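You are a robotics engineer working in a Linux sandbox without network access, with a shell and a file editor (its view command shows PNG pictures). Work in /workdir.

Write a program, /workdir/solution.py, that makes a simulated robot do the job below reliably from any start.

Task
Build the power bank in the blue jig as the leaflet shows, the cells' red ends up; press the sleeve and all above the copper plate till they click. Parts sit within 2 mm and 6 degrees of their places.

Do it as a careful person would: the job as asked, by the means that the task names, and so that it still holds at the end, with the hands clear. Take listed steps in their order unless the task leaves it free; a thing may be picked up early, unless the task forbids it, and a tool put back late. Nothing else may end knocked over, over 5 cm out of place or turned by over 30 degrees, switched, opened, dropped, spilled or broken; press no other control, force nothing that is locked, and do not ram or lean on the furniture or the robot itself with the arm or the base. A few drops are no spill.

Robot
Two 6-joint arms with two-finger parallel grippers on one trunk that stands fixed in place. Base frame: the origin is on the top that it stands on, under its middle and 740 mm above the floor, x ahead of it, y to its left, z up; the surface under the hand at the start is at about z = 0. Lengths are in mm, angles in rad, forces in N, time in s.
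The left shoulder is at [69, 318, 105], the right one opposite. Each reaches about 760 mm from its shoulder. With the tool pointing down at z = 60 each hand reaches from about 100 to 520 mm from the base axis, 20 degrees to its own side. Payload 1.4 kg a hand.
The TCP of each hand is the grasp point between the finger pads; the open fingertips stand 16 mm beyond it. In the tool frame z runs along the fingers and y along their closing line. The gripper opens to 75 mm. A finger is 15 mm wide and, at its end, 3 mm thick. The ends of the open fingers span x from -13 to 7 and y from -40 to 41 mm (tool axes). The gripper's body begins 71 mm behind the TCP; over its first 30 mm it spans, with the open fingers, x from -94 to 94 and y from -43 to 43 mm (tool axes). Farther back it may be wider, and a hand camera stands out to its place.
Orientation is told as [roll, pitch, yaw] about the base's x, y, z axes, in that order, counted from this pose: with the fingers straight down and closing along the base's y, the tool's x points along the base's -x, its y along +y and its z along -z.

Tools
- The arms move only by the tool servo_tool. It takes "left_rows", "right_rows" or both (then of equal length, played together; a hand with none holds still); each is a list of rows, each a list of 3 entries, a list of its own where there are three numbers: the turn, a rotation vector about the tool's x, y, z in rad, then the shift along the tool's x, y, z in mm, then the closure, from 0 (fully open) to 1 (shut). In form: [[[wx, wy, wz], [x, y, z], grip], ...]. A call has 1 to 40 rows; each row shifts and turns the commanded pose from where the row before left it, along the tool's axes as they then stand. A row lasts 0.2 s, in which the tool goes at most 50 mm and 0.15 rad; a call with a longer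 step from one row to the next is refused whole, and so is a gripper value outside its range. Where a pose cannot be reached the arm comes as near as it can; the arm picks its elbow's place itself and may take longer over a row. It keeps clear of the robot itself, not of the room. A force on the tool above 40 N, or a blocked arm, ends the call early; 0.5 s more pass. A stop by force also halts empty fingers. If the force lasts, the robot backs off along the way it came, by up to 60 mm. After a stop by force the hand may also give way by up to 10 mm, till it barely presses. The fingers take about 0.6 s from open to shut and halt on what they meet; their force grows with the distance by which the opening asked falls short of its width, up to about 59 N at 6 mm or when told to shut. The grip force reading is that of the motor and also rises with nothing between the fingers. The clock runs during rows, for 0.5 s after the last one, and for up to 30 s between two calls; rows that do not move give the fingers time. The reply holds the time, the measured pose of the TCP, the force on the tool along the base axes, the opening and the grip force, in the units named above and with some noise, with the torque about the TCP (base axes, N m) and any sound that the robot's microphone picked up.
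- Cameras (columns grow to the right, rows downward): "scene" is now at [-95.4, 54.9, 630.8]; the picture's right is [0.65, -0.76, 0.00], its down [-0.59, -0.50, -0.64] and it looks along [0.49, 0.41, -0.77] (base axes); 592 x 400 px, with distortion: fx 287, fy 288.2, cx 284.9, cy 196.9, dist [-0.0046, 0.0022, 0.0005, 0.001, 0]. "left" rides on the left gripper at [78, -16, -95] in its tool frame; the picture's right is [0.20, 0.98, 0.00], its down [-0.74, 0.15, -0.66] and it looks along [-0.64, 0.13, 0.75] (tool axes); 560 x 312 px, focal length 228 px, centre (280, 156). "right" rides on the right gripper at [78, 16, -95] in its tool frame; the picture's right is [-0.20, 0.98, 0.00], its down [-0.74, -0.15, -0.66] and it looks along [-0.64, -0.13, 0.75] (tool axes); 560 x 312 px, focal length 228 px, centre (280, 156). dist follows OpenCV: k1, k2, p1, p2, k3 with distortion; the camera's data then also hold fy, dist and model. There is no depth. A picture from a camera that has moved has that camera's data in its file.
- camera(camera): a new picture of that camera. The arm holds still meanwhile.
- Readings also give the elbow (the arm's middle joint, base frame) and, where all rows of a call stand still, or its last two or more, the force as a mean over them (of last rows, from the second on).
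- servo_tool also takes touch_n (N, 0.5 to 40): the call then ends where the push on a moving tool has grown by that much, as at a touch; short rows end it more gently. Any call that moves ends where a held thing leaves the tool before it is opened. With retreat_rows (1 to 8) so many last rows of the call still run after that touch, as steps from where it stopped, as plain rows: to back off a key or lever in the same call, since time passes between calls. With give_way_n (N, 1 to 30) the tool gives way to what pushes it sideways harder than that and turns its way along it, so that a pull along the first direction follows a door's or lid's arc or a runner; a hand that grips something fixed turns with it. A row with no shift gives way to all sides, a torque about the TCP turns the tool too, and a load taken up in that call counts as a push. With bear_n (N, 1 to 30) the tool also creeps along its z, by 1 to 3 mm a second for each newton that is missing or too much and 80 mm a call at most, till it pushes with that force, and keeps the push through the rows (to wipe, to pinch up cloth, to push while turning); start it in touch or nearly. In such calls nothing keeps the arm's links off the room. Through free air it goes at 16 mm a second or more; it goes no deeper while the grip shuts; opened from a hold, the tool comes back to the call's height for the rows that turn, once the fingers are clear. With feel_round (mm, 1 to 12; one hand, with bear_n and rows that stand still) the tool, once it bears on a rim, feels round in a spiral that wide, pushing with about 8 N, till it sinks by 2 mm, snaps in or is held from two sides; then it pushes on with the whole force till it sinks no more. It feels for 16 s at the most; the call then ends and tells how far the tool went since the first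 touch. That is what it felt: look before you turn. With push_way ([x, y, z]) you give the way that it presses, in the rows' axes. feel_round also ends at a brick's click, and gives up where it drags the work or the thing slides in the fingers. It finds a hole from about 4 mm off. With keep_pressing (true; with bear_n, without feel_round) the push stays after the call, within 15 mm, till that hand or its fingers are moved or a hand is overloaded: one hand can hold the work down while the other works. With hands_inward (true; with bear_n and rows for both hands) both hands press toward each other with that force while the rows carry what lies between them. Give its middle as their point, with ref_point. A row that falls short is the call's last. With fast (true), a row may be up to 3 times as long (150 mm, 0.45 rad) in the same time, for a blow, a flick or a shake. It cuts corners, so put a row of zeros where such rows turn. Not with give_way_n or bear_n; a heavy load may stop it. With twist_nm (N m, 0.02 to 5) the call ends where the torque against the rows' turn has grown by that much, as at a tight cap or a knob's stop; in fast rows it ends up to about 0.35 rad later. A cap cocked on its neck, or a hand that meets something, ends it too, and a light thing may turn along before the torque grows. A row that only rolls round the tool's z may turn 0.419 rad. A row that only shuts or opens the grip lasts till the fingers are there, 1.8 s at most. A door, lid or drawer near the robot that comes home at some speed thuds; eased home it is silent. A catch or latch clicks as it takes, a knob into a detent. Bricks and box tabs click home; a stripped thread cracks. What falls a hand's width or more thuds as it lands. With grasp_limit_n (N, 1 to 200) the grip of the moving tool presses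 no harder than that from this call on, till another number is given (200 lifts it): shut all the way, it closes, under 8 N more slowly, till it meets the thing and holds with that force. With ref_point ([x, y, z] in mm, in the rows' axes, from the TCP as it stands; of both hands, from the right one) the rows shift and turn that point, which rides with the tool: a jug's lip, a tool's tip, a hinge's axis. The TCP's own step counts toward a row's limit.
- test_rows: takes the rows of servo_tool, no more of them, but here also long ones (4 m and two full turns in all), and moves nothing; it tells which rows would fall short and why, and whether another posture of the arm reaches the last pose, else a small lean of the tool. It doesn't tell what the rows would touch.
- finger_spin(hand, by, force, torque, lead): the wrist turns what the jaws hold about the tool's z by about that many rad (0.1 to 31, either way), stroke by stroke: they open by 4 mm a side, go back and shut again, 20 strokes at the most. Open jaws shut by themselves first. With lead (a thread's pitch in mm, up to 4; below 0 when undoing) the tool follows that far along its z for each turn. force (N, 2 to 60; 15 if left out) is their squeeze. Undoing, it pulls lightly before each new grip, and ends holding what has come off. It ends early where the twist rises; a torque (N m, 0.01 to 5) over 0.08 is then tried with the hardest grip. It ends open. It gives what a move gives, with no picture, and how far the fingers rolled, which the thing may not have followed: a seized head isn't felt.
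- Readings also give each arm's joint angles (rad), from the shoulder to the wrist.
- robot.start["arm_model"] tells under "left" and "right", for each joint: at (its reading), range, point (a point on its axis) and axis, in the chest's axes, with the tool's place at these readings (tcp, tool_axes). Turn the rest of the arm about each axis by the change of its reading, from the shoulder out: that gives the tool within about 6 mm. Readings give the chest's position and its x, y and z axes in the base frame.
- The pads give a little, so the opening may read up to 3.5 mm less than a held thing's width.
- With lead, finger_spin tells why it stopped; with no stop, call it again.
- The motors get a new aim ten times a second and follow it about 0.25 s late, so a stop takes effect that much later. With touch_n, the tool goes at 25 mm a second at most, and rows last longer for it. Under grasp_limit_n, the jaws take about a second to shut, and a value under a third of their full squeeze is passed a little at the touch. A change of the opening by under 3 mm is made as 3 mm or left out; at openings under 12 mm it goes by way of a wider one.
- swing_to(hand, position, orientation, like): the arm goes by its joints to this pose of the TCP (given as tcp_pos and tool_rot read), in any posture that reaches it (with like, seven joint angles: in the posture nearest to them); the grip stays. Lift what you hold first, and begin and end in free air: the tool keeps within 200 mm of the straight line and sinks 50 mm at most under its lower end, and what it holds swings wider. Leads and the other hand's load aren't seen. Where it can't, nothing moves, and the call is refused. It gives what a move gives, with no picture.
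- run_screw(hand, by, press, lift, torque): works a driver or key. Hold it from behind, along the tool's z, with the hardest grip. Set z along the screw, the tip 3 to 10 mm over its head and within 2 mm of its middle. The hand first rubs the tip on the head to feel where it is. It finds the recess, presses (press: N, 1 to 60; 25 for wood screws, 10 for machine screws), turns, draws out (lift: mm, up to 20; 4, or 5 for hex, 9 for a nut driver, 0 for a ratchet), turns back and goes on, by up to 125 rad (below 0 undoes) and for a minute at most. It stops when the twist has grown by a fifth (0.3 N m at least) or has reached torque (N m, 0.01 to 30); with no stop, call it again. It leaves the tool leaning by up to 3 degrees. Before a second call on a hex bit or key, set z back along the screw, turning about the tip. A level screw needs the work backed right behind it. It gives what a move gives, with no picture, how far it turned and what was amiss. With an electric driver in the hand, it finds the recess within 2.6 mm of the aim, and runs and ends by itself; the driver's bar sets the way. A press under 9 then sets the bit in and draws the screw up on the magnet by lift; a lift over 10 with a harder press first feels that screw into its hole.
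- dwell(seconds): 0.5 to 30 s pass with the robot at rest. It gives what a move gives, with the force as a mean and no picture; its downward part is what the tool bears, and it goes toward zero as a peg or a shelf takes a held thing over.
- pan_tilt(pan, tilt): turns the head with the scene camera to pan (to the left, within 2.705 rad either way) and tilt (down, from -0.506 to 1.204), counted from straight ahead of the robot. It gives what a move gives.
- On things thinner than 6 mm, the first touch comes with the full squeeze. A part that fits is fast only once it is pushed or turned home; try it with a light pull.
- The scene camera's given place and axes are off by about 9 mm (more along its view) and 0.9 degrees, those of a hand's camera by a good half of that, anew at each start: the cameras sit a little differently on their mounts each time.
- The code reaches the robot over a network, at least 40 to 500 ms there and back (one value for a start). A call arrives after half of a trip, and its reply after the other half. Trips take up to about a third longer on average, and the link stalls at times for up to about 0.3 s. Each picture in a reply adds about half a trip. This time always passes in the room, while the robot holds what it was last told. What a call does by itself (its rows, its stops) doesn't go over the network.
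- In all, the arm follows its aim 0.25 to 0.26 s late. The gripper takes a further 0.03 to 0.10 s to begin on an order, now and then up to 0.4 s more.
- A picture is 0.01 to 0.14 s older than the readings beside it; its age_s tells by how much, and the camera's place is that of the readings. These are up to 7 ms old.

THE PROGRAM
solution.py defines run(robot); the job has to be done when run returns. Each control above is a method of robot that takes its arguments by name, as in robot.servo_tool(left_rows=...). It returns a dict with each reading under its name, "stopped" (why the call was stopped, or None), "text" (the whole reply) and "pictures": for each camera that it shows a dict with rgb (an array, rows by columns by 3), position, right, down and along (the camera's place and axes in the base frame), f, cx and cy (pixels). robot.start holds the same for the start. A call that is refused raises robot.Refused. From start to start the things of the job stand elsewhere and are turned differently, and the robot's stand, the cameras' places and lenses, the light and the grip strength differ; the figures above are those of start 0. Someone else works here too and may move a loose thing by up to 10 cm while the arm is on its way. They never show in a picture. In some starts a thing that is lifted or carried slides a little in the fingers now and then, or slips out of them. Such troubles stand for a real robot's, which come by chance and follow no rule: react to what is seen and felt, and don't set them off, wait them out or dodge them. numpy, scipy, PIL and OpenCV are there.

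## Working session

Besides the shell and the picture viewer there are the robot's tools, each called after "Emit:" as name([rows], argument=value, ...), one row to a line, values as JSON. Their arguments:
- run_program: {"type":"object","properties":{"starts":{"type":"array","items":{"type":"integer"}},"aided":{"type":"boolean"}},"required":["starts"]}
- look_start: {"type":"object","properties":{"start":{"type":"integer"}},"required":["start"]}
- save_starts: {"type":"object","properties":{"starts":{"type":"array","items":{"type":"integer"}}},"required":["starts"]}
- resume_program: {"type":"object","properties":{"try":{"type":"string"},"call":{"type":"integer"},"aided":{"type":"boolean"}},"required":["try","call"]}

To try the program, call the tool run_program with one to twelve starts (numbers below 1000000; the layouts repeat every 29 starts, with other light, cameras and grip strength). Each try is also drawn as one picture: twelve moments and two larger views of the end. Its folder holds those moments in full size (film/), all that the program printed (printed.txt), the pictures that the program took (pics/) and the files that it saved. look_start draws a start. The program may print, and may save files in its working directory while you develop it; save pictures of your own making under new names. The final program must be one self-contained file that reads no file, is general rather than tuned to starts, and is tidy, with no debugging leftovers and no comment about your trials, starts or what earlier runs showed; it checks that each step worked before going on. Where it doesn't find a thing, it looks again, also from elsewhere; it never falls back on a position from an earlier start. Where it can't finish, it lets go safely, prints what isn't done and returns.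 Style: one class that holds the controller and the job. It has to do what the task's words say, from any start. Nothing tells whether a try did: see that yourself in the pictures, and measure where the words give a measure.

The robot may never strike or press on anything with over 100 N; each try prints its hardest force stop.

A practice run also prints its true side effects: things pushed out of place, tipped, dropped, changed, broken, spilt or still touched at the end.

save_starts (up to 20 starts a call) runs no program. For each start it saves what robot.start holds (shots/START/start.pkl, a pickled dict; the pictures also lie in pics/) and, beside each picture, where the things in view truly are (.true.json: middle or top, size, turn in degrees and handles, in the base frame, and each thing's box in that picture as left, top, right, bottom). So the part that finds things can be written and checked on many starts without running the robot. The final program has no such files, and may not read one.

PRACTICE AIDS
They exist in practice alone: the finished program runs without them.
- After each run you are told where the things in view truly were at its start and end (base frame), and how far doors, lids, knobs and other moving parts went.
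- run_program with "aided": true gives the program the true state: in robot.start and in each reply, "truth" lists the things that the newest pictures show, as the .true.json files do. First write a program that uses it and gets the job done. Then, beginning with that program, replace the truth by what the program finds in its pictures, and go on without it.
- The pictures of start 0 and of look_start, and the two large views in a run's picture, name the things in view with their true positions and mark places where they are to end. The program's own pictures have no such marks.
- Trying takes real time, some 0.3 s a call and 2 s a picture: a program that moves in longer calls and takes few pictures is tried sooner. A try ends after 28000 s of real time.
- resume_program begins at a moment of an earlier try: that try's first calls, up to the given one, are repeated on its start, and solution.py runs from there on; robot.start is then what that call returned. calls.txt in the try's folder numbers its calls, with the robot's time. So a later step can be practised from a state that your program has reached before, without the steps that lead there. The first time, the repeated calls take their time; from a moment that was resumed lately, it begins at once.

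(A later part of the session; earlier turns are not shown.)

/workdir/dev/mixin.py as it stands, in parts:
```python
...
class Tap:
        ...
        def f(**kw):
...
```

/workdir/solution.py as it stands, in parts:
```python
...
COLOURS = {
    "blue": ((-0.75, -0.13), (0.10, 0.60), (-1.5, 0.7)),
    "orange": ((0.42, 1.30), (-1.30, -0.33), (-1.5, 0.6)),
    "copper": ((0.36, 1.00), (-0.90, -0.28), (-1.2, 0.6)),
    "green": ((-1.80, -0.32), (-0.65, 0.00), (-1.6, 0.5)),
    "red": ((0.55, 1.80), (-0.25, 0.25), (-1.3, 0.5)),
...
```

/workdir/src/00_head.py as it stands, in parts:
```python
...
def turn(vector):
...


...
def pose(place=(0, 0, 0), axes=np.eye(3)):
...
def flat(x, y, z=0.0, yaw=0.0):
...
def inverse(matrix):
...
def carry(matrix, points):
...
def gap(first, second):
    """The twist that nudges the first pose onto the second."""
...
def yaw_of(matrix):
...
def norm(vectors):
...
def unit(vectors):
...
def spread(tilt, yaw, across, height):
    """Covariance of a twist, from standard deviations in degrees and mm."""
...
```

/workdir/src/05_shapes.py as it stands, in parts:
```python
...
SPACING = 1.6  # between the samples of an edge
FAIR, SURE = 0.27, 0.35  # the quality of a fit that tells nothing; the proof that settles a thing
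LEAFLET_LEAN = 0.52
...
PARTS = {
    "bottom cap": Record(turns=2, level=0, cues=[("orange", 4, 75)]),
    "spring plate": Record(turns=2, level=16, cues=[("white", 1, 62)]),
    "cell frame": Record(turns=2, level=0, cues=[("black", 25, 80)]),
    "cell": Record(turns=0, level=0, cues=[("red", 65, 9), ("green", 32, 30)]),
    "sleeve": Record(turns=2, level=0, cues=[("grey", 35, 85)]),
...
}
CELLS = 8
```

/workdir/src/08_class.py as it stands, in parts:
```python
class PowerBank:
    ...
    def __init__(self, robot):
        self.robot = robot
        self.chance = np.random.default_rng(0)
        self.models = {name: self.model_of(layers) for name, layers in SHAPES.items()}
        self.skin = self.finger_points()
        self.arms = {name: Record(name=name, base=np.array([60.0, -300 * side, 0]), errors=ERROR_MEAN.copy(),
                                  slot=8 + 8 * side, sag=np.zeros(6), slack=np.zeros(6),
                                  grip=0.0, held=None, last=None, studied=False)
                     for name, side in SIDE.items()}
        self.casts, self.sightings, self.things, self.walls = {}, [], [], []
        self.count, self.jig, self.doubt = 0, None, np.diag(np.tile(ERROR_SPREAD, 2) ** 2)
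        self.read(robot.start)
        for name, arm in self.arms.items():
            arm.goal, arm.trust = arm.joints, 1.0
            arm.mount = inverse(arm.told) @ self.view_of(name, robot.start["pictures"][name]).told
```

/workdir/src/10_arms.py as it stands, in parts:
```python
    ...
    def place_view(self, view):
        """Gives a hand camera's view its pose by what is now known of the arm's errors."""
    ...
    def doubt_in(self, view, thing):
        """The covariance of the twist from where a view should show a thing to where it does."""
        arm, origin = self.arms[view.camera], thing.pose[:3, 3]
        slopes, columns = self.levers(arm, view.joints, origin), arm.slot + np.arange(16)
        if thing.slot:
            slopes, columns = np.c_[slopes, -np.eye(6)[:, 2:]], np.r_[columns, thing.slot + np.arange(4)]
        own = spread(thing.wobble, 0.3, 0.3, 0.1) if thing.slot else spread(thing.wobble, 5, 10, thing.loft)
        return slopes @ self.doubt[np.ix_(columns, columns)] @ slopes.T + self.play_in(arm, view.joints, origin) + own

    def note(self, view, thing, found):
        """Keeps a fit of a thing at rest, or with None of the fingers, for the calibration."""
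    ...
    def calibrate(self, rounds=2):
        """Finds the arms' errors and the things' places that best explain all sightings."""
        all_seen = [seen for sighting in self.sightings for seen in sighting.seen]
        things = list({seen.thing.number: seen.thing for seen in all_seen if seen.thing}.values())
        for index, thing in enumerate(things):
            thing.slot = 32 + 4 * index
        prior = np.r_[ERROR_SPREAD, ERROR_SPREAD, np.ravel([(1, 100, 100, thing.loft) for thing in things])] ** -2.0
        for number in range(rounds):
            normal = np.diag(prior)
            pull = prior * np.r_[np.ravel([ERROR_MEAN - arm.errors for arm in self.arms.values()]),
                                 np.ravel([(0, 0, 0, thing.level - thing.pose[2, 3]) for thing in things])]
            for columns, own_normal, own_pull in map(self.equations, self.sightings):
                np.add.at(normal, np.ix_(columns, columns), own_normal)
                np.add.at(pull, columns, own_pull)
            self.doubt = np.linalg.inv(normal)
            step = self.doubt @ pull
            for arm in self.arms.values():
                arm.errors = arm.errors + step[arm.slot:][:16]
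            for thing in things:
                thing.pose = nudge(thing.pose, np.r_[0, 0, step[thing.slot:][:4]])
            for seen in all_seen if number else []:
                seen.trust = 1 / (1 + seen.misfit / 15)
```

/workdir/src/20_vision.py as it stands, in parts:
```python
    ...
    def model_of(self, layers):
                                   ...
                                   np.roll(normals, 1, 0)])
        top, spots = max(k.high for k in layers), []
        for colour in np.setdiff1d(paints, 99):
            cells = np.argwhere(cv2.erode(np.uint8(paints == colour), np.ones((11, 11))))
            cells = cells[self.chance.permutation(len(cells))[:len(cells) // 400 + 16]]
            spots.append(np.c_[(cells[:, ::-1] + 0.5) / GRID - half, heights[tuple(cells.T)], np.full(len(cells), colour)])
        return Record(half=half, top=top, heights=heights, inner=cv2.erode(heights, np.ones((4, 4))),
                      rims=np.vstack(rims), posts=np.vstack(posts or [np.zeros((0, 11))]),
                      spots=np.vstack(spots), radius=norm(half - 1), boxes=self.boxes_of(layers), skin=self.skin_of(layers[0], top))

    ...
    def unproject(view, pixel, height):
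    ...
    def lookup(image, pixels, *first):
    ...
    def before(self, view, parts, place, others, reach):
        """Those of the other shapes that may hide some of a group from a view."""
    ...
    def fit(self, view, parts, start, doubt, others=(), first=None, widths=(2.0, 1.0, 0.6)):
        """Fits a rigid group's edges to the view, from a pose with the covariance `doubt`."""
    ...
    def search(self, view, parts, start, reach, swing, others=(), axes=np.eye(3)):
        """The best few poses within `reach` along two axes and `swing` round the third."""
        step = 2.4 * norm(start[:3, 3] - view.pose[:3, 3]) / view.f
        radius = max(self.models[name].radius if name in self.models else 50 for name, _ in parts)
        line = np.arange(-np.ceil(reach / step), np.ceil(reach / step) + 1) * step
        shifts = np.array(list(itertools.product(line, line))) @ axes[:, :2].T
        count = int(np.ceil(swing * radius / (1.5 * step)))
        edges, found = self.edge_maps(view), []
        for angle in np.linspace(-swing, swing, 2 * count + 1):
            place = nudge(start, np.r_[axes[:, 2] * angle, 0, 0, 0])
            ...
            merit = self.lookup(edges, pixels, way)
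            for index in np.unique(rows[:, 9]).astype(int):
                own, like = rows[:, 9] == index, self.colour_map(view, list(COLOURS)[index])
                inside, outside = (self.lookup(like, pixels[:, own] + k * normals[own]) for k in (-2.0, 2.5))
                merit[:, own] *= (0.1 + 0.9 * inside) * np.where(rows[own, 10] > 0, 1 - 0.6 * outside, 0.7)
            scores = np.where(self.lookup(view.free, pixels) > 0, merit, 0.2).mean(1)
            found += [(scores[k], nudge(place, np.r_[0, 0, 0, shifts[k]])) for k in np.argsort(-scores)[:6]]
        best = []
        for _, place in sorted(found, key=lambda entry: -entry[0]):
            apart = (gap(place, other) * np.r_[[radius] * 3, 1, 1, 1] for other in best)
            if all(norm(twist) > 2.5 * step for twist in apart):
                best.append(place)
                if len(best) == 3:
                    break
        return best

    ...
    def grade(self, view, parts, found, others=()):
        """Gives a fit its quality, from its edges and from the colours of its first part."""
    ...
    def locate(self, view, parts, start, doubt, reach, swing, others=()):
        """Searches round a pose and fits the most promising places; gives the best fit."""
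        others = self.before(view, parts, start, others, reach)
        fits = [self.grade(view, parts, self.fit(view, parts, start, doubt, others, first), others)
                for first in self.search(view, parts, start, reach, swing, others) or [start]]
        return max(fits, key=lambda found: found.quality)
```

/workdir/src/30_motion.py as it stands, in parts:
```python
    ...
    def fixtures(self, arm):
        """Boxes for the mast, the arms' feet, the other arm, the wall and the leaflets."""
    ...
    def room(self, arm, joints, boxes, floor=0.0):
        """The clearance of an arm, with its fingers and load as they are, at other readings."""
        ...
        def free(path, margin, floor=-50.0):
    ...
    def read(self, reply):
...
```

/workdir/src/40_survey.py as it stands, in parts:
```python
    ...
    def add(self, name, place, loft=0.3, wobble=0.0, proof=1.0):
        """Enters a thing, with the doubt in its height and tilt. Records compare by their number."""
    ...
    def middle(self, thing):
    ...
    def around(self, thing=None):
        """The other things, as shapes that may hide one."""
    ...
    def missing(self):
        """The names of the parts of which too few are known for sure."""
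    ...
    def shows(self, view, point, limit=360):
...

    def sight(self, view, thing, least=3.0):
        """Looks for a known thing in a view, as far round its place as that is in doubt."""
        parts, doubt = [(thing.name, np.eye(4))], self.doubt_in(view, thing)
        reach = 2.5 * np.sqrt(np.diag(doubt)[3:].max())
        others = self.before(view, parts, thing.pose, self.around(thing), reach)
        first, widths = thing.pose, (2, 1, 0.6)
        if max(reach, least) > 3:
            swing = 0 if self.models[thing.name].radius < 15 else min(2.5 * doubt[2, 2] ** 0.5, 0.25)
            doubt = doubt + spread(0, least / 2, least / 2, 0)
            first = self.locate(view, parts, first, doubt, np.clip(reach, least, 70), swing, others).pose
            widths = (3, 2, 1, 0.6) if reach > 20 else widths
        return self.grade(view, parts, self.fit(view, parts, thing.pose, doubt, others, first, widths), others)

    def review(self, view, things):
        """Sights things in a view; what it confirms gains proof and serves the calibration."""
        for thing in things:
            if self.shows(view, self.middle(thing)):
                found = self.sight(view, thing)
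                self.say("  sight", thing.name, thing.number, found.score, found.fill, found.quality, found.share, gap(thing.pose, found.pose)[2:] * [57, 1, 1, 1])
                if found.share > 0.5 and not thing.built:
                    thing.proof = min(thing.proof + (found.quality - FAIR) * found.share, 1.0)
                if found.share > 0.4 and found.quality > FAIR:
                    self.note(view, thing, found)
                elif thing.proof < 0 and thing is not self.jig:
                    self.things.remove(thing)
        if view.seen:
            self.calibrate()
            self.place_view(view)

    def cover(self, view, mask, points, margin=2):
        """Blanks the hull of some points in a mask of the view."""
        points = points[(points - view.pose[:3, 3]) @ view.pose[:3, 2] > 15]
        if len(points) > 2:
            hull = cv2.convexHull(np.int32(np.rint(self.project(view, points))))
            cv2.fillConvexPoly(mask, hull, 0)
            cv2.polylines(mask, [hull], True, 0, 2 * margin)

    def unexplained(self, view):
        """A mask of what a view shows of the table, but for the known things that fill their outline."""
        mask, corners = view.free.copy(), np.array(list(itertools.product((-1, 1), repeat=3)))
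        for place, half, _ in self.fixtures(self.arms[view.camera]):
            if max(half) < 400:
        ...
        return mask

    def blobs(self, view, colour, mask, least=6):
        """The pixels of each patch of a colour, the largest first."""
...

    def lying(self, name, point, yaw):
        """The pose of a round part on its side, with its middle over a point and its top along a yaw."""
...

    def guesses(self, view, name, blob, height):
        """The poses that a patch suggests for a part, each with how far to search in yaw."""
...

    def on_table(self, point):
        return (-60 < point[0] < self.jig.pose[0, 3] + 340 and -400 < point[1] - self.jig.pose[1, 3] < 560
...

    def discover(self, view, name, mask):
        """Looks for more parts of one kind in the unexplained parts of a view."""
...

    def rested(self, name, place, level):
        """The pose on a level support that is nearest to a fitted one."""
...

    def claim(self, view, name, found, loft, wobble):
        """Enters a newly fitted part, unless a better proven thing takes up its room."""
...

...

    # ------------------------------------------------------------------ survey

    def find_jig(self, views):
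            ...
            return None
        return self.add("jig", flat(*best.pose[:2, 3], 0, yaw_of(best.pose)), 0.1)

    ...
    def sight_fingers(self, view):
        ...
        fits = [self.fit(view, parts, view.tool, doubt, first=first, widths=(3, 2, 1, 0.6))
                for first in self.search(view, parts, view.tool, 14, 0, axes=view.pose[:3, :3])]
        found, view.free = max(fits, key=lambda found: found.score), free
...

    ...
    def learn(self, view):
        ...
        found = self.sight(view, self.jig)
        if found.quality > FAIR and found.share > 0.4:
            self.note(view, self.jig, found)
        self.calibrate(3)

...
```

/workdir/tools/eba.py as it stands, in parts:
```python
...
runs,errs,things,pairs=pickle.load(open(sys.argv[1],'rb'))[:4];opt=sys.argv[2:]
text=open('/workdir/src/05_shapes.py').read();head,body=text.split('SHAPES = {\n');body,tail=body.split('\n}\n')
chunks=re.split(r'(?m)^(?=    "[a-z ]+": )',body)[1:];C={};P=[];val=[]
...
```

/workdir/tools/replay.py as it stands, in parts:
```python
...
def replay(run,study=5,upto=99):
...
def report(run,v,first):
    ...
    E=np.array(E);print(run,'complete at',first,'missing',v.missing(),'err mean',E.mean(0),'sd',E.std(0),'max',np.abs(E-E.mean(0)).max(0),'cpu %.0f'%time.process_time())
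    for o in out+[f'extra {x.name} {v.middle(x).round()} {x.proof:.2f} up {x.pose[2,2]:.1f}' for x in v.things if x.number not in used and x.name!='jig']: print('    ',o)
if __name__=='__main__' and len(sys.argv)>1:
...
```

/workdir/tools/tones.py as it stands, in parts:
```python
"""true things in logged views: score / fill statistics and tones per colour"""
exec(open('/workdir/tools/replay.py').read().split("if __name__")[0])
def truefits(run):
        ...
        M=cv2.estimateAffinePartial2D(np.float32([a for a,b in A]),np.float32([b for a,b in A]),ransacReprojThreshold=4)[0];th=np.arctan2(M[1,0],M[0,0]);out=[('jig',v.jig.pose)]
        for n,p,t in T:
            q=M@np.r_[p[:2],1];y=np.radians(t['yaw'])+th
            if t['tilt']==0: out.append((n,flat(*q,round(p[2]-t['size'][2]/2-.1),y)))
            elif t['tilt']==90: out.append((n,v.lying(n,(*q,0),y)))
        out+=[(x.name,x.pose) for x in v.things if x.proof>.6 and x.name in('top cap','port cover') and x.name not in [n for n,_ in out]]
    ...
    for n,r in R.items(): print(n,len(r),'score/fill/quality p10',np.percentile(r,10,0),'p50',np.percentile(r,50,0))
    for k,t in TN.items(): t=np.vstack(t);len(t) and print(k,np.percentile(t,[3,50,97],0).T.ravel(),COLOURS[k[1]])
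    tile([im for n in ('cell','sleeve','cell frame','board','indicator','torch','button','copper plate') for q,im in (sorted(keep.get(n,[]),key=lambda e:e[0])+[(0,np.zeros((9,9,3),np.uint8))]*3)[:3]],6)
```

View /workdir/view/a.png

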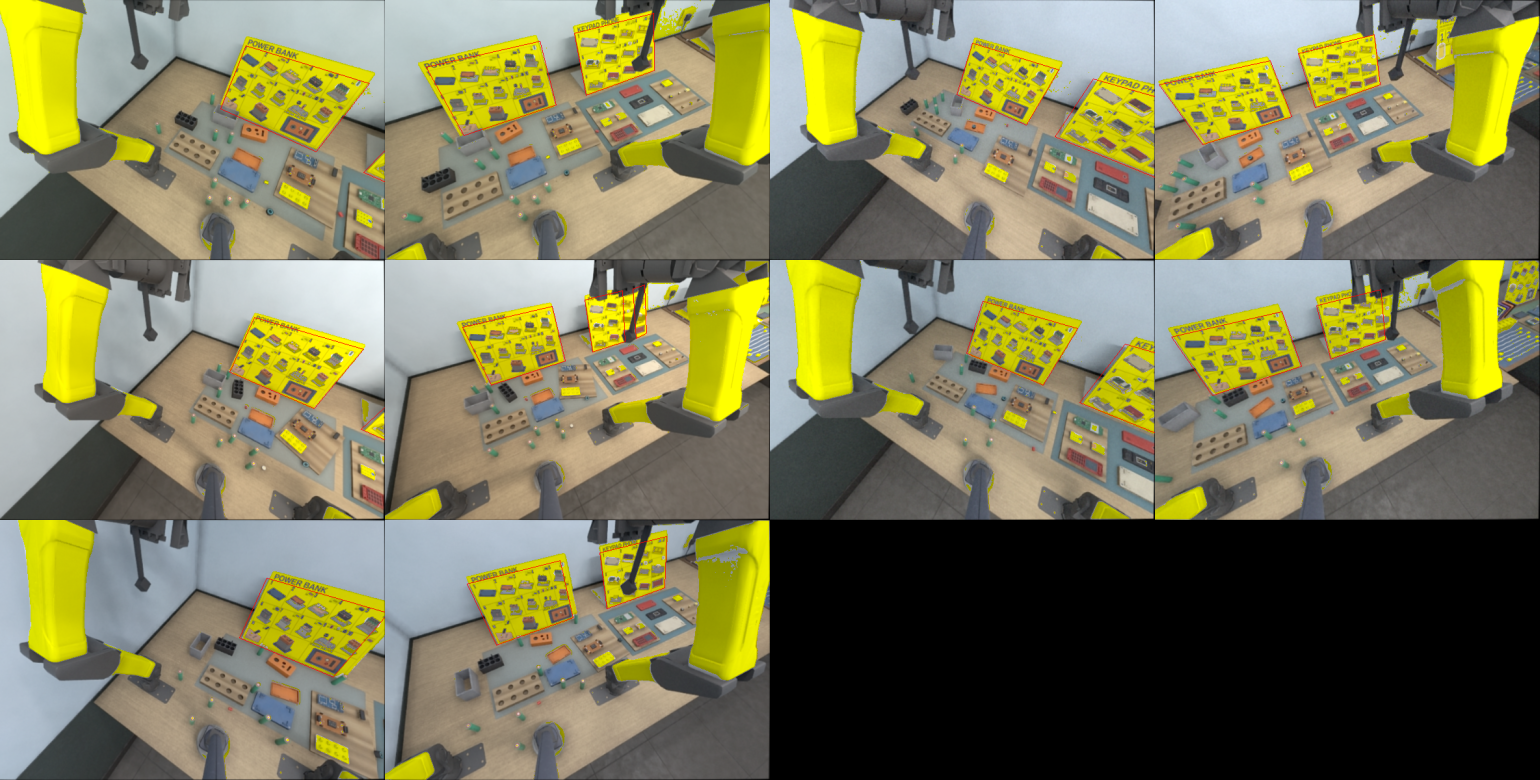

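```bash
cd /workdir && (python tools/replay.py 010_start40 011_start35 011_start47 > /tmp/a.txt & python tools/replay.py 011_start48 011_start54 > /tmp/b.txt; wait; cat /tmp/a.txt /tmp/b.txt | grep -v walls)
```

```text
010_start40 complete at 26 missing [] err mean [ 4.78 -1.13 -0.44] sd [0.77 0.66 0.61] max [1.64 1.16 1.69] cpu 33
     cell proof 0.42 tilt 0/0 yaw -12/-54.0
     extra cell [321. 164.   9.] 0.06 up 0.0
     extra port cover [ 388. -276.   18.] 1.00 up 1.0
     extra button [ 263. -321.    1.] 0.38 up 0.0
     extra top cap [408.  21.  12.] 0.95 up 1.0
011_start35 complete at None missing ['cell', 'indicator'] err mean [-4.1   6.3  -0.59] sd [3.82 2.24 0.48] max [6.58 3.49 1.38] cpu 58
     MISS cell [429. 444.  33.] tilt 0
     cell proof 0.24 tilt 0/0 yaw -8/-72.0
     cell proof 0.21 tilt 0/0 yaw -3/-159.0
     cell proof 0.30 tilt 0/0 yaw 13/-54.0
     indicator proof 0.23 tilt 0/0 yaw 17/19.0
     extra port cover [456. 353.  18.] 0.22 up 1.0
     extra port cover [343. -75.  20.] 1.00 up 1.0
     extra button [412. 476.   2.] 0.10 up 0.0
011_start47 complete at None missing ['cell', 'top cap', 'port cover'] err mean [-3.69  3.8  -0.65] sd [4.13 2.97 0.62] max [6.88 4.52 1.68] cpu 85
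     MISS cell [488. 185.  33.] tilt 0
     MISS cell [473. 127.  33.] tilt 0
     indicator proof 0.12 tilt 0/34 yaw -2/78.0
     extra button [346. -11.   8.] 0.75 up 1.0
     extra port cover [443.  48.  20.] 0.11 up 1.0
     extra indicator [ 409. -360.   18.] 1.00 up 0.0
     extra cell [ 401. -479.    9.] 0.07 up 0.0
     extra port cover [ 84. 199.  20.] 0.11 up 1.0
     extra cell [484. 195.   9.] 0.14 up 0.0
011_start48 complete at None missing ['cell frame', 'cell', 'sleeve'] err mean [-10.99  -6.18  -0.5 ] sd [5.71 5.96 0.41] max [ 8.43 10.59  1.05] cpu 31
     MISS spring plate [269. -41.  18.] tilt 0
     cell frame proof 0.09 tilt 0/0 yaw 97/-81.0
     cell proof 0.34 tilt 0/0 yaw -14/148.0
     MISS copper plate [347. -41.  21.] tilt 0
     sleeve proof 0.31 tilt 0/0 yaw 112/115.0
     MISS board [425. -40.  21.] tilt 0
     MISS torch [ 396. -178.    6.] tilt 90
     MISS button [ 195. -142.    5.] tilt 90
     MISS top cap [471. 109.  13.] tilt 0
     MISS port cover [ 425. -135.   20.] tilt 0
     extra copper plate [327. -51.  21.] 1.00 up 1.0
     extra spring plate [249. -48.  18.] 1.00 up 1.0
     extra button [ 170. -147.    5.] 1.00 up 0.0
     extra board [405. -54.  21.] 0.98 up 1.0
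     extra torch [203. 165.   6.] 0.17 up 0.0
     extra port cover [ 401. -148.   19.] 1.00 up 1.0
     extra torch [ 370. -192.    5.] 0.42 up 0.0
     extra top cap [457.  94.  12.] 1.00 up 1.0
     extra torch [ 25. 356.   5.] 0.09 up 0.0
     extra torch [ 26. 393.   1.] 0.06 up 0.0
011_start54 complete at None missing ['cell', 'sleeve', 'torch', 'indicator'] err mean [ 0.87  7.02 -0.39] sd [2.56 2.19 1.08] max [6.01 4.21 3.27] cpu 65
     cell proof 0.10 tilt 0/0 yaw 32/118.0
     MISS cell [425. -26.  33.] tilt 0
     MISS cell [22. 87. 33.] tilt 0
     cell proof 0.18 tilt 0/0 yaw 2/16.0
     copper plate proof 0.44 tilt 0/0 yaw 97/-84.0
     sleeve proof 0.24 tilt 0/0 yaw -179/0.0
     button proof 1.00 tilt 0/90 yaw -41/-170.0
     MISS indicator [ 241. -452.   11.] tilt 34
     torch proof 0.25 tilt 0/0 yaw 2/-111.0
     extra indicator [  97. -243.   22.] 0.17 up 0.0
     extra torch [ 118. -403.    7.] 0.04 up 0.0
     extra torch [ 377. -288.   -4.] 0.12 up 0.0
     extra torch [ 339. -273.    7.] 0.16 up 0.0
     extra torch [ 270. -277.    3.] 0.02 up 0.0
     extra cell [ 464. -324.    9.] 0.07 up 0.0
     extra torch [  86. -205.    5.] 0.17 up 0.0
     extra torch [56. 44.  3.] 0.26 up 0.0
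     extra torch [ 230. -363.    7.] 0.18 up 0.0
     extra cell [441.   8.   9.] 0.10 up 0.0
```

```bash
cd /workdir && python - <<'E'
s=open('tools/tones.py').read()
s=s.replace("elif t['tilt']==90: out.append((n,v.lying(n,(*q,0),y)))","elif t['tilt']==90: out.append((n,v.lying(n,(*q,0),y-np.pi/2)))")
s=s.replace("np.percentile(t,[3,50,97],0).T.ravel(),COLOURS[k[1]])","np.percentile(t,[3,50,97],0).T.ravel())")
open('tools/tones.py','w').write(s)
E
rm /tmp/tf_*; (python tools/tones.py 011_start48 011_start54 >/dev/null & python tools/tones.py 010_start40 011_start35 011_start47 > /dev/null; wait); python tools/tones.py 010_start40 011_start35 011_start47 011_start48 011_start54
```

```text
cell 175 score/fill/quality p10 [0.51 0.74 0.33] p50 [0.63 1.   0.61]
indicator 20 score/fill/quality p10 [0.35 0.68 0.22] p50 [0.47 1.   0.47]
jig 56 score/fill/quality p10 [0.6  0.98 0.59] p50 [0.7 1.  0.7]
bottom cap 42 score/fill/quality p10 [0.51 0.96 0.49] p50 [0.59 0.98 0.57]
torch 27 score/fill/quality p10 [0.5  0.8  0.42] p50 [0.6 0.8 0.5]
spring plate 16 score/fill/quality p10 [0.78 1.   0.78] p50 [0.83 1.   0.83]
top cap 7 score/fill/quality p10 [0.74 1.   0.73] p50 [0.81 1.   0.81]
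copper plate 17 score/fill/quality p10 [0.55 0.88 0.48] p50 [0.65 0.96 0.62]
board 13 score/fill/quality p10 [0.6  0.89 0.54] p50 [0.69 0.93 0.6 ]
cell frame 9 score/fill/quality p10 [0.6  0.94 0.54] p50 [0.79 0.99 0.77]
sleeve 9 score/fill/quality p10 [0.45 0.94 0.43] p50 [0.5  0.98 0.46]
port cover 10 score/fill/quality p10 [0.74 0.97 0.74] p50 [0.83 1.   0.8 ]
button 12 score/fill/quality p10 [0.55 0.8  0.4 ] p50 [0.58 0.8  0.49]
('cell', 'red') [ 0.23  0.73  1.13 -0.21 -0.14 -0.08 -0.51 -0.21  0.24  0.04  0.41  0.87]
('cell', 'steel') [-0.05  0.02  0.12 -0.09 -0.05 -0.01  0.12  0.4   0.82 -0.07 -0.01  0.12]
('indicator', 'glass') [-0.92 -0.29  0.01 -0.05  0.05  0.12 -1.6  -0.99 -0.01 -0.65 -0.33 -0.06]
('jig', 'blue') [-0.31 -0.25 -0.16  0.17  0.24  0.28 -0.52 -0.2   0.03 -0.04 -0.01  0.02]
('jig', 'steel') [-0.12 -0.04  0.03 -0.05  0.02  0.11 -0.32  0.07  0.68 -0.05 -0.01  0.01]
('bottom cap', 'orange') [ 0.47  0.59  0.63 -0.7  -0.59 -0.36 -0.63 -0.28  0.05 -0.09 -0.01  0.1 ]
('spring plate', 'white') [ 0.02  0.03  0.04 -0.1  -0.09 -0.07  0.36  0.58  0.7  -0.07 -0.06 -0.04]
('spring plate', 'steel') [-0.    0.02  0.04 -0.1  -0.08 -0.06 -0.03  0.25  0.56 -0.08 -0.06 -0.05]
('top cap', 'orange') [ 0.53  0.59  0.61 -0.72 -0.67 -0.5  -0.33 -0.13  0.02 -0.11 -0.07  0.01]
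('copper plate', 'copper') [ 0.31  0.43  0.47 -0.56 -0.5  -0.29 -0.58 -0.29  0.37 -0.15 -0.07  0.02]
('copper plate', 'black') [-0.01  0.04  0.12 -0.24 -0.07  0.01 -0.96 -0.6  -0.1  -0.11 -0.04  0.02]
('copper plate', 'steel') [-0.    0.03  0.06 -0.1  -0.07 -0.05 -0.03  0.29  0.74 -0.06 -0.03 -0.01]
('board', 'print') [-0.4  -0.24  0.   -0.02  0.16  0.27 -0.68 -0.4   0.04 -0.19 -0.07  0.01]
('board', 'steel') [-0.07 -0.02  0.05 -0.12 -0.03  0.01 -0.97 -0.61  0.07 -0.09 -0.05 -0.02]
('cell frame', 'black') [-0.05 -0.02  0.1  -0.17 -0.    0.03 -1.02 -0.81 -0.45 -0.08 -0.02  0.01]
('sleeve', 'grey') [-0.04 -0.    0.03 -0.06 -0.01  0.01 -0.39 -0.08  0.27 -0.05 -0.02 -0.  ]
('port cover', 'black') [-0.03  0.    0.1  -0.14 -0.03 -0.   -0.94 -0.68 -0.54 -0.06 -0.03 -0.  ]
('torch', 'steel') [-0.06 -0.    0.05 -0.11 -0.06 -0.01  0.19  0.32  0.77 -0.12 -0.07 -0.03]
('torch', 'yellow') [ 0.02  0.06  0.1  -0.65 -0.42 -0.2   0.11  0.29  0.72 -0.5  -0.31 -0.13]
```

View /workdir/view/a.png

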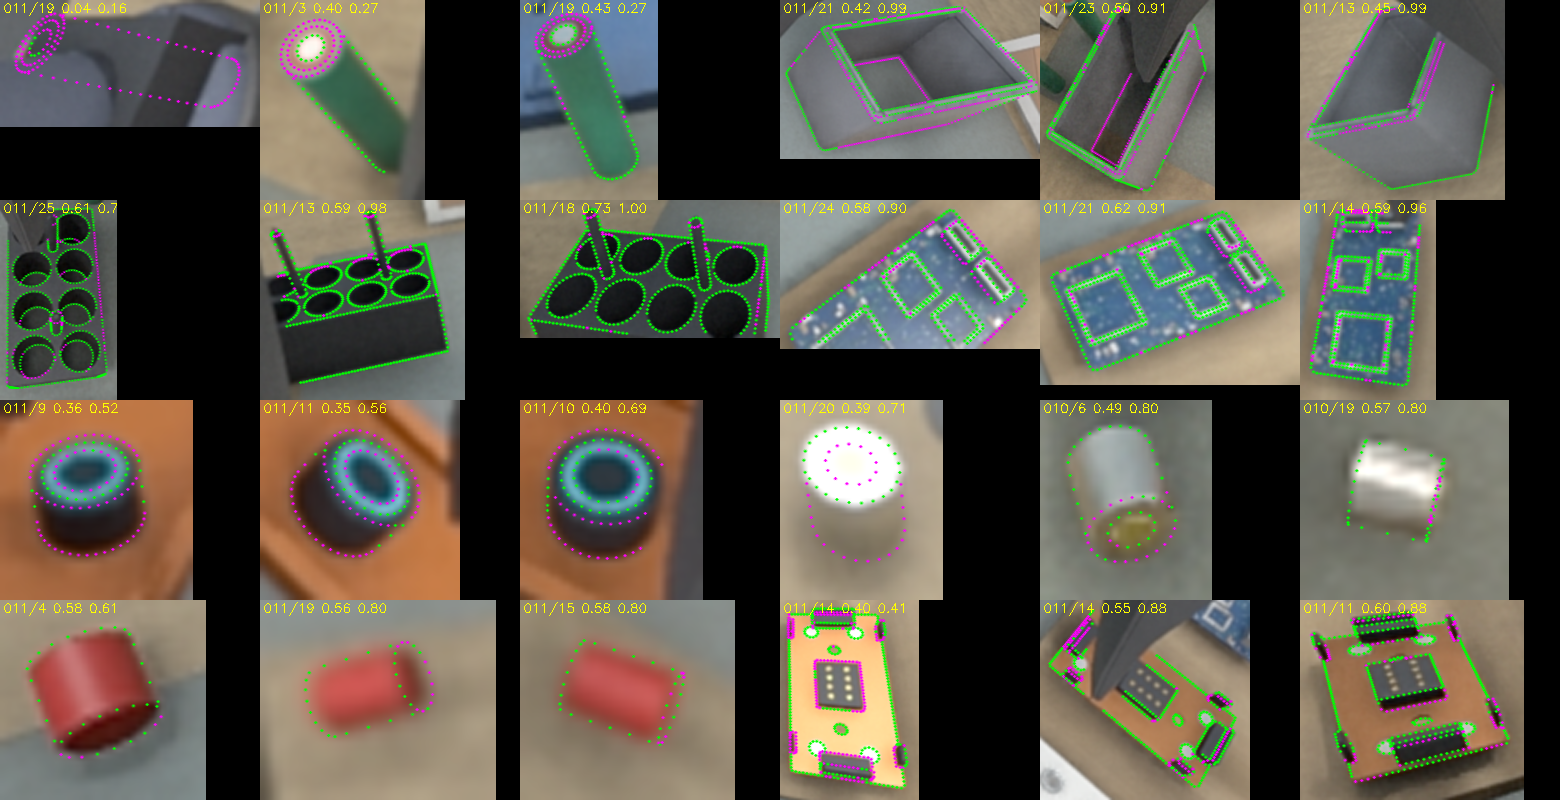

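```bash
cd /workdir && python - <<'E'
s=open('src/40_survey.py').read()
a=s.index("    def sight(self, view");b=s.index("    def cover(self")
s=s[:a]+'''    def sight(self, view, thing, least=3.0):
        """Looks for a known thing in a view, as far round its place as that is in doubt."""
        parts, doubt = [(thing.name, np.eye(4))], self.doubt_in(view, thing)
        reach = 2.5 * np.sqrt(np.diag(doubt)[3:].max())
        others = self.before(view, parts, thing.pose, self.around(thing), reach)
        first, widths = thing.pose, (2, 1, 0.6)
        if max(reach, least) > 3:
            swing = 0 if self.models[thing.name].radius < 15 else min(2.5 * doubt[2, 2] ** 0.5, 0.25)
            doubt = doubt + spread(0, least / 2, least / 2, 0)
            first = self.locate(view, parts, first, doubt, np.clip(reach, least, 70), swing, others).pose
            widths = (3, 2, 1, 0.6) if reach > 20 else widths
        found = self.grade(view, parts, self.fit(view, parts, thing.pose, doubt, others, first, widths), others)
        nearness = np.clip((400 - norm(self.middle(thing) - view.pose[:3, 3])) / 170, 0, 1)
        found.proof = max(found.quality - FAIR, -0.2) * nearness * np.clip(2 * found.share - 0.7, 0, 1)
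        return found

    def review(self, view, things):
        """Sights things in a view; what it confirms gains proof and serves the calibration."""
        for thing in things:
            if self.shows(view, self.middle(thing)):
                found = self.sight(view, thing)
                self.say("  sight", thing.name, thing.number, found.score, found.fill, found.quality, found.share, gap(thing.pose, found.pose)[2:] * [57, 1, 1, 1])
                thing.proof = min(thing.proof + found.proof * (not thing.built), 1.0)
                if found.share > 0.4 and found.quality > FAIR:
                    self.note(view, thing, found)
                elif thing.proof < 0:
                    self.things.remove(thing)
        if view.seen:
            self.calibrate()
            self.place_view(view)

'''+s[b:]
a=s.index("    def unexplained(self");b=s.index("    def blobs(self")
s=s[:a]+'''    def unexplained(self, view, name):
        """A mask of where in a view a part of one kind may yet be found."""
        mask, corners = view.free.copy(), np.array(list(itertools.product((-1, 1), repeat=3)))
        for place, half, _ in self.fixtures(self.arms[view.camera]):
            if max(half) < 400:
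                edges = np.linspace(corners * (1, 1, -1), corners, 8).reshape(-1, 3)
                self.cover(view, mask, carry(place, edges * half * (0.85, 0.85, 1)), 0)
        for thing in self.things:
            rival = thing.name != name and self.models[thing.name].radius * self.models[thing.name].top < 300
            if thing.name not in BEARERS and thing.proof >= SURE and not rival:
                self.cover(view, mask, carry(thing.pose, self.models[thing.name].skin))
        return mask

'''+s[b:]
a=s.index("    def discover(self");b=s.index("    def rested(self")
s=s[:a]+'''    def discover(self, view, name):
        """Looks for more parts of one kind in the unexplained parts of a view."""
        part, model, mask = PARTS[name], self.models[name], self.unexplained(view, name)
        small = model.radius < 15 and name != "cell"
        loft, wobble = (4.0, 4.0) if small else (1.0 if part.level else 0.3, 0.0)
        for colour, height, size in part.cues:
            for blob in self.blobs(view, colour, mask):
                spot = self.unproject(view, blob.mean(0), part.level + height)
                ray = spot - view.pose[:3, 3]
                extent = np.sqrt(len(blob) * (unit(ray) @ view.pose[:3, 2]) ** 3) * norm(ray) / view.f
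                if not (0.5 < extent / size < 1.7 and norm(ray) < 330 and self.on_table(spot)) or self.lookup(mask, blob).mean() < 0.5:
                    continue
                doubt = spread(wobble + 0.3, 20, 10, loft + 0.7)
                reach = 4 if model.radius < 15 else 10 + height / 3
                fits = [self.locate(view, [(name, np.eye(4))], place, doubt, reach, swing, self.around())
                        for place, swing in self.guesses(view, name, blob, height)]
                fits = sorted((found for found in fits if found.share > 0.6), key=lambda found: -found.quality)
                self.say("  guess", name, colour, extent / size, [(round(f.quality, 2), f.pose[:3, 3].round(), f.pose[2, 2].round(1)) for f in fits[:1]])
                for found in fits[:3]:
                    if found.quality > max(FAIR + 0.05, 0.8 * fits[0].quality) and self.claim(name, found.pose, loft, wobble):
                        self.cover(view, mask, carry(found.pose, model.skin))

'''+s[b:]
a=s.index("    def claim(self");b=s.index("    # ------------------------------------------------------------------ survey")
s=s[:a]+'''    def weigh(self, thing):
        """A thing's fits in all kept views that show it, and the proof that they add up to."""
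        fits = [(view, self.sight(view, thing)) for view in self.views if self.shows(view, self.middle(thing))]
        return fits, sum(found.proof for _, found in fits)

    def clash(self, first, second):
        """Whether two things would take up the same room."""
        small, large = sorted((first, second), key=lambda thing: self.models[thing.name].radius)
        if large.name == "tray" or large.name in BEARERS and self.models[small.name].radius < 15:
            return False
        model = self.models[large.name]
        beyond = np.abs(carry(inverse(large.pose), self.middle(small)) - Z * model.top / 2) - np.r_[model.half, model.top / 2 + 10]
        return beyond.max() < 0.4 * min(self.models[small.name].half)

    def claim(self, name, place, loft, wobble):
        """Enters a newly fitted part, unless the kept views deny it or favour another in its room."""
        known = self.things
        thing = self.add(name, self.rested(name, place, PARTS[name].level), loft, wobble)
        rivals = [other for other in known[:-1] if self.clash(thing, other)]
        self.things = rest = [other for other in known[:-1] if other not in rivals]
        fits, proof = self.weigh(thing)
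        if proof < 0.03 or any(other.built or self.weigh(other)[1] > proof - 0.02 for other in rivals):
            self.things = known[:-1]
            return False
        self.things, thing.proof = rest + [thing], min(proof, 1.0)
        for view, found in fits:
            if found.proof > 0:
                self.note(view, thing, found)
        self.calibrate(1)
        self.say("  NEW", name, thing.number, proof, self.middle(thing), thing.pose[2, 2], [(o.name, o.number) for o in rivals])
        return True

    def scan(self, view):
        """Takes from a view all that it tells of the arm's errors and of the things on the table."""
        large = [thing for thing in self.things if self.models[thing.name].radius > 30]
        small = [thing for thing in self.things if thing not in large]
        self.review(view, large)
        self.review(view, small)
        self.views.append(view)
        for name in sorted(self.missing(), key=lambda name: -self.models[name].radius * self.models[name].top):
            self.discover(view, name)
        for kept in self.views:
            self.place_view(kept)

'''+s[b:]
s=s.replace('''        return self.add("jig", flat(*best.pose[:2, 3], 0, yaw_of(best.pose)), 0.1)''','''        jig = self.add("jig", flat(*best.pose[:2, 3], 0, yaw_of(best.pose)), 0.1)
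        jig.built = True
        return jig''')
open('src/40_survey.py','w').write(s)
s=open('src/10_arms.py').read()
s=s.replace("spread(thing.wobble, 5, 10, thing.loft)","spread(thing.wobble, 5, 10 if thing.built else 2.5, thing.loft)")
s=s.replace('''        all_seen = [seen for sighting in self.sightings for seen in sighting.seen]
''','''        for sighting in self.sightings:
            sighting.seen[:] = [seen for seen in sighting.seen if not seen.thing or seen.thing.proof >= 0]
        self.sightings = [sighting for sighting in self.sightings if sighting.seen]
        all_seen = [seen for sighting in self.sightings for seen in sighting.seen]
''')
open('src/10_arms.py','w').write(s)
s=open('src/40_survey.py').read()
s=s.replace('''        self.things, thing.proof = rest + [thing], min(proof, 1.0)
''','''        self.things, thing.proof = rest + [thing], min(proof, 1.0)
        for other in rivals:
            other.proof = -1
''')
open('src/40_survey.py','w').write(s)
s=open('src/08_class.py').read()
s=s.replace("self.casts, self.sightings, self.things, self.walls = {}, [], [], []","self.casts, self.views, self.sightings, self.things, self.walls = {}, [], [], [], []")
open('src/08_class.py','w').write(s)
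s=open('src/05_shapes.py').read()
s=s.replace("CELLS = 8\n",'CELLS = 8\nBEARERS = ("jig", "bottom cap", "rack", "tray")  # on which small parts may lie\n').replace("FAIR, SURE = 0.27, 0.35","FAIR, SURE = 0.3, 0.5")
open('src/05_shapes.py','w').write(s)
E
cat > tools/rep5.sh <<'E'
cd /workdir;(python tools/replay.py 010_start40 011_start35 011_start47 > /tmp/a.txt & python tools/replay.py 011_start48 011_start54 > /tmp/b.txt; wait; cat /tmp/a.txt /tmp/b.txt | grep -v walls)
E
sh tools/rep5.sh
```

```text
010_start40 complete at None missing ['cell', 'sleeve'] err mean [ 5.06 -1.16 -0.46] sd [0.9  0.82 0.59] max [2.04 1.39 1.57] cpu 36
     cell proof 0.36 tilt 0/0 yaw -10/80.0
     cell proof 0.44 tilt 0/0 yaw -5/-54.0
     sleeve proof 0.40 tilt 0/0 yaw -86/-86.0
     extra top cap [409.  21.  12.] 1.00 up 1.0
     extra port cover [ 389. -276.   18.] 1.00 up 1.0
     extra button [ 179. -362.   13.] 0.13 up 0.0
     extra button [ 257. -317.    5.] 0.76 up 1.0
011_start35 complete at None missing ['cell', 'sleeve', 'board', 'indicator'] err mean [-4.1   6.42 -0.44] sd [3.85 2.3  0.67] max [6.55 3.38 1.85] cpu 66
     MISS cell [429. 444.  33.] tilt 0
     cell proof 0.15 tilt 0/0 yaw 7/107.0
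     cell proof 0.17 tilt 0/0 yaw -5/-72.0
     cell proof 0.38 tilt 0/0 yaw 5/-64.0
     cell proof 0.17 tilt 0/0 yaw 15/-159.0
     cell proof 0.39 tilt 0/0 yaw -18/-54.0
     sleeve proof 0.37 tilt 0/0 yaw -159/-160.0
     board proof 0.45 tilt 0/0 yaw -87/-89.0
     indicator proof 0.15 tilt 0/0 yaw 3/19.0
     extra button [411. 476.   4.] 0.08 up 0.0
     extra cell [116. 511.   9.] 0.09 up 0.0
     extra port cover [344. -74.  20.] 0.82 up 1.0
011_start47 complete at None missing ['cell', 'sleeve', 'board', 'indicator', 'top cap'] err mean [-4.35  4.16 -0.71] sd [4.   3.46 0.41] max [6.71 6.07 1.31] cpu 94
     cell proof 0.46 tilt 0/0 yaw -13/-164.0
     cell proof 0.11 tilt 0/0 yaw -0/-63.0
     MISS cell [473. 127.  33.] tilt 0
     sleeve proof 0.44 tilt 0/0 yaw 92/90.0
     board proof 0.47 tilt 0/0 yaw -109/-111.0
     MISS indicator [ 233. -280.   11.] tilt 34
     extra button [346. -10.   7.] 0.90 up 1.0
     extra port cover [ 410. -361.   19.] 1.00 up 1.0
     extra cell [484. 194.   9.] 0.07 up 0.0
011_start48 complete at None missing ['cell', 'sleeve', 'torch'] err mean [-10.91  -6.1   -0.52] sd [5.79 6.02 0.43] max [ 8.66 10.88  1.2 ] cpu 32
     MISS spring plate [269. -41.  18.] tilt 0
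     cell proof 0.36 tilt 0/0 yaw -9/148.0
     cell proof 0.48 tilt 90/90 yaw 84/-4.0
     MISS copper plate [347. -41.  21.] tilt 0
     sleeve proof 0.27 tilt 0/0 yaw 112/115.0
     MISS board [425. -40.  21.] tilt 0
     MISS torch [ 396. -178.    6.] tilt 90
     MISS button [ 195. -142.    5.] tilt 90
     MISS top cap [471. 109.  13.] tilt 0
     MISS port cover [ 425. -135.   20.] tilt 0
     extra copper plate [327. -51.  21.] 1.00 up 1.0
     extra spring plate [249. -48.  18.] 1.00 up 1.0
     extra button [ 172. -147.    8.] 0.77 up 1.0
     extra board [405. -54.  21.] 0.93 up 1.0
     extra port cover [ 401. -149.   19.] 1.00 up 1.0
     extra button [ 169. -147.    5.] 0.56 up 0.0
     extra button [ 170. -146.    6.] 0.45 up 0.0
     extra top cap [457.  94.  12.] 0.86 up 1.0
     extra torch [ 370. -192.    5.] 0.19 up 0.0
011_start54 complete at None missing ['cell', 'sleeve', 'copper plate', 'torch', 'indicator'] err mean [ 1.31  7.07 -0.47] sd [2.31 2.04 0.89] max [4.58 4.13 2.1 ] cpu 65
     MISS cell [ 441. -322.   33.] tilt 0
     cell proof 0.38 tilt 0/0 yaw -23/-158.0
     MISS cell [22. 87. 33.] tilt 0
     MISS cell [142. 210.  33.] tilt 0
     copper plate proof 0.21 tilt 0/0 yaw 97/-84.0
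     sleeve proof 0.17 tilt 0/0 yaw -179/0.0
     button proof 1.00 tilt 0/90 yaw -56/-170.0
     MISS indicator [ 241. -452.   11.] tilt 34
     torch proof 0.15 tilt 0/0 yaw 11/-111.0
     extra torch [48. 40. 14.] 0.06 up 0.0
```

```bash
cd /workdir && python - <<'E'
s=open('src/20_vision.py').read()
s=s.replace('''        for _, place in sorted(found, key=lambda entry: -entry[0]):
            apart = (gap(place, other) * np.r_[[radius] * 3, 1, 1, 1] for other in best)
            if all(norm(twist) > 2.5 * step for twist in apart):
                best.append(place)
''','''        for score, place in sorted(found, key=lambda entry: -entry[0]):
            apart = (gap(place, other) * np.r_[[radius] * 3, 1, 1, 1] for _, other in best)
            if all(norm(twist) > 2.5 * step for twist in apart):
                best.append((score, place))
''')
s=s.replace('"""The best few poses within','"""The best few poses, with their scores, within')
s=s.replace("for first in self.search(view, parts, start, reach, swing, others) or [start]]","for _, first in self.search(view, parts, start, reach, swing, others) or [(0, start)]]")
s=s.replace("radius=norm(half - 1), boxes","radius=norm(half - 1), fair=0.2 + 0.9 / norm(half - 1), boxes")
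open('src/20_vision.py','w').write(s)
s=open('src/40_survey.py').read()
s=s.replace("for first in self.search(view, parts, view.tool, 14","for _, first in self.search(view, parts, view.tool, 14")
s=s.replace("max(found.quality - FAIR, -0.2)","max(found.quality - self.models[thing.name].fair, -0.2)")
s=s.replace("if found.share > 0.4 and found.quality > FAIR:\n                    self.note(view, thing","if found.share > 0.4 and found.quality > self.models[thing.name].fair + 0.03:\n                    self.note(view, thing")
a=s.index("    def lying(self");b=s.index("    def on_table(self")
s=s[:a]+'''    def tipped(self, name, point, yaw, tilt=np.pi / 2):
        """The pose of a round part that rests with its middle over a point and its top tilted toward a yaw."""
        model = self.models[name]
        height = (model.half[0] - 1) * np.sin(tilt) + model.top / 2 * np.cos(tilt)
        return flat(*point, yaw) @ pose(Z * height, turn(Y * tilt)) @ pose(-Z * model.top / 2)

    def guesses(self, view, name, blob, height):
        """The poses that a patch suggests for a part, each with how far to search in yaw."""
        part = PARTS[name]
        spot = self.unproject(view, blob.mean(0), part.level + height)[:2]
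        points = np.array([self.unproject(view, pixel, part.level + min(height, 9))[:2] for pixel in blob[::len(blob) // 60 + 1]])
        axis, centre = np.linalg.eigh(np.cov(points.T))[1][:, 1], (*points.mean(0), 0)
        yaw = np.arctan2(axis[1], axis[0])
        if part.turns:
            yaw -= np.pi / 2 * (name == "port cover")
            swing = np.pi / 2 if height > 15 else 0.35
            return [(flat(*spot, part.level, yaw + k * np.pi), swing) for k in range(3 - part.turns)]
        places = [flat(*spot)]
        if height < 40:
            places += [self.tipped(name, centre, yaw + k * np.pi / 5) for k in range(0, 10, 5 if name == "cell" else 1)]
        if colour_leans := name == "indicator":
            places += [self.tipped(name, centre, k * np.pi / 3, 0.6) for k in range(6)]
        return [(place, 0) for place in places]

'''.replace("colour_leans := ","")+s[b:]
a=s.index("                doubt = spread(wobble + 0.3, 20");b=s.index("    def weigh(self")
s=s[:a]+'''                self.try_out(view, name, self.guesses(view, name, blob, height), 4 if model.radius < 15 else 10 + height / 3, mask)

    def try_out(self, view, name, guesses, reach, mask):
        """Fits the most promising guesses at a part and claims the best of them."""
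        model, parts = self.models[name], [(name, np.eye(4))]
        small = model.radius < 15 and name != "cell"
        loft, wobble = (4.0, 4.0) if small else (1.0 if PARTS[name].level else 0.3, 0.0)
        others = self.before(view, parts, guesses[0][0], self.around(), 40)
        others = [other for other in others if other[0] != name or norm(gap(other[1], guesses[0][0])[3:]) > 12]
        offers = [offer for place, swing in guesses
                  for offer in self.search(view, parts, place, reach, swing, others)[:3 if swing else 1]]
        fits = [self.grade(view, parts, self.fit(view, parts, place, spread(wobble + 0.3, 20, 10, loft + 0.7), others), others)
                for score, place in sorted(offers, key=lambda offer: -offer[0])[:4] if score > 0.15]
        fits = sorted((found for found in fits if found.share > 0.6), key=lambda found: -found.quality)
        self.say("  guess", name, [(round(float(f.quality), 2), f.pose[:3, 3].round(), float(f.pose[2, 2].round(1))) for f in fits[:2]])
        for found in fits[:3]:
            if found.quality > max(model.fair + 0.05, 0.8 * fits[0].quality) and self.claim(name, found.pose, loft, wobble):
                self.cover(view, mask, carry(found.pose, model.skin))

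    def rested(self, name, place, level):
        """The pose on a level support that is nearest to a fitted one."""
        tilt = np.arccos(np.clip(place[2, 2], -1, 1))
        if tilt < 0.3:
            return flat(*place[:2, 3], level, yaw_of(place))
        middle = carry(place, Z * self.models[name].top / 2)
        return self.tipped(name, (*middle[:2], level), np.arctan2(place[1, 2], place[0, 2]), tilt if tilt < 1.1 else np.pi / 2)

'''+s[b:]
s=s.replace('''        small = model.radius < 15 and name != "cell"
        loft, wobble = (4.0, 4.0) if small else (1.0 if part.level else 0.3, 0.0)
''','')
s=s.replace('''        for kept in self.views:
            self.place_view(kept)
''','''        for kept in self.views:
            self.place_view(kept)
        for first, second in itertools.combinations(self.things, 2):
            if first.name == second.name and min(first.proof, second.proof) >= 0 and self.clash(first, second):
                weaker = min(first, second, key=lambda thing: thing.proof + thing.built)
                weaker.proof = -1
                self.things.remove(weaker)
''')
s=s.replace("        if found.quality > FAIR and found.share > 0.4:\n            self.note(view, self.jig","        if found.quality > 0.27 and found.share > 0.4:\n            self.note(view, self.jig")
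open('src/40_survey.py','w').write(s)
s=open('src/05_shapes.py').read()
s=s.replace("FAIR, SURE = 0.3, 0.5  # the quality of a fit that tells nothing; the proof that settles a thing","SURE = 0.5  # the proof that settles a thing")
open('src/05_shapes.py','w').write(s)
E
sed -i 's/v.lying(/v.tipped(/' tools/tones.py
python - <<'E'
s=open('/workdir/tools/replay.py').read()
s=s.replace("    for n,p,t in T:\n        c=[","""    A=[(p[:2],v.middle(x)[:2]) for n,p,t in T for x in v.things if x.name==n and x.proof>.4 and norm(v.middle(x)-p)<35]
    M=cv2.estimateAffinePartial2D(np.float32([a for a,b in A]),np.float32([b for a,b in A]),ransacReprojThreshold=4)[0];print('gauge deg %.2f'%np.degrees(np.arctan2(M[1,0],M[0,0])),'scale %.3f'%np.hypot(M[0,0],M[1,0]),'at mast',M[:,2])
    T=[(n,np.r_[M@np.r_[p[:2],1],p[2]],t) for n,p,t in T]
    for n,p,t in T:
        c=[""")
s=s.replace("for x in v.things if x.number not in used and x.name!='jig']","for x in v.things if x.number not in used and x.name!='jig' and not (x.proof>.8 and x.name not in [n for n,_,_ in T])]")
open('/workdir/tools/replay.py','w').write(s)
E
sh tools/rep5.sh
```

```text
gauge deg 0.23 scale 1.003 at mast [ 4.34 -2.18]
010_start40 complete at None missing ['cell'] err mean [-0.   -0.   -0.47] sd [0.43 0.22 0.56] max [1.14 0.48 1.49] cpu 35
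     cell proof 0.43 tilt 0/0 yaw -9/80.0
     cell proof 0.49 tilt 0/0 yaw -9/-54.0
     extra port cover [118. 340.  20.] 0.03 up 1.0
     extra button [ 255. -316.    7.] 0.69 up 0.9
gauge deg 1.08 scale 1.005 at mast [-0.69 -0.82]
011_start35 complete at None missing ['cell', 'indicator'] err mean [ 0.1  -0.03 -0.44] sd [0.43 0.47 0.66] max [1.13 0.97 1.78] cpu 59
     MISS cell [422.14 453.67  33.  ] tilt 0
     cell proof 0.19 tilt 0/0 yaw 7/107.0
     cell proof 0.20 tilt 0/0 yaw -8/-72.0
     cell proof 0.46 tilt 0/0 yaw -3/-64.0
     cell proof 0.23 tilt 0/0 yaw 5/-159.0
     cell proof 0.45 tilt 0/0 yaw -20/-54.0
     indicator proof 0.36 tilt 0/0 yaw 3/19.0
     extra cell [116. 511.   9.] 0.11 up 0.0
gauge deg 1.57 scale 1.004 at mast [-6.46 -3.  ]
011_start47 complete at None missing ['cell', 'top cap'] err mean [-0.03  0.   -0.71] sd [0.3  0.25 0.4 ] max [0.5  0.39 1.24] cpu 88
     cell proof 0.50 tilt 0/0 yaw -11/-164.0
     cell proof 0.07 tilt 0/0 yaw -4/-63.0
     MISS cell [464.67 137.49  33.  ] tilt 0
     extra button [348. -10.   4.] 0.77 up 0.0
     extra port cover [371.  32.  17.] 0.25 up 1.0
gauge deg -2.20 scale 1.007 at mast [-20.82   3.13]
011_start48 complete at None missing ['cell', 'sleeve', 'torch'] err mean [-0.03 -0.04 -0.43] sd [0.92 0.72 0.43] max [2.21 1.52 1.28] cpu 27
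     cell proof 0.40 tilt 0/0 yaw -12/148.0
     sleeve proof 0.40 tilt 0/0 yaw 112/115.0
     torch proof 0.19 tilt 90/90 yaw -93/1.0
gauge deg 0.72 scale 1.002 at mast [-1.4   4.34]
011_start54 complete at None missing ['cell', 'sleeve', 'copper plate', 'torch', 'indicator'] err mean [-0.26  0.3   0.19] sd [0.72 1.35 3.2 ] max [ 2.14  4.85 12.21] cpu 55
     cell proof 0.03 tilt 0/0 yaw -5/118.0
     cell proof 0.45 tilt 0/0 yaw -34/-158.0
     MISS cell [19.55 91.81 33.  ] tilt 0
     cell proof 0.06 tilt 0/0 yaw -12/16.0
     copper plate proof 0.45 tilt 0/0 yaw 96/-84.0
     sleeve proof 0.29 tilt 0/0 yaw -179/0.0
     button proof 1.00 tilt 0/90 yaw -14/-170.0
     indicator proof 0.20 tilt 34/34 yaw -84/-173.0
     torch proof 0.14 tilt 90/0 yaw -138/-111.0
     extra cell [ 465. -323.    9.] 0.04 up 0.0
     extra indicator [ 25. 243.  -0.] 0.00 up 0.0
```

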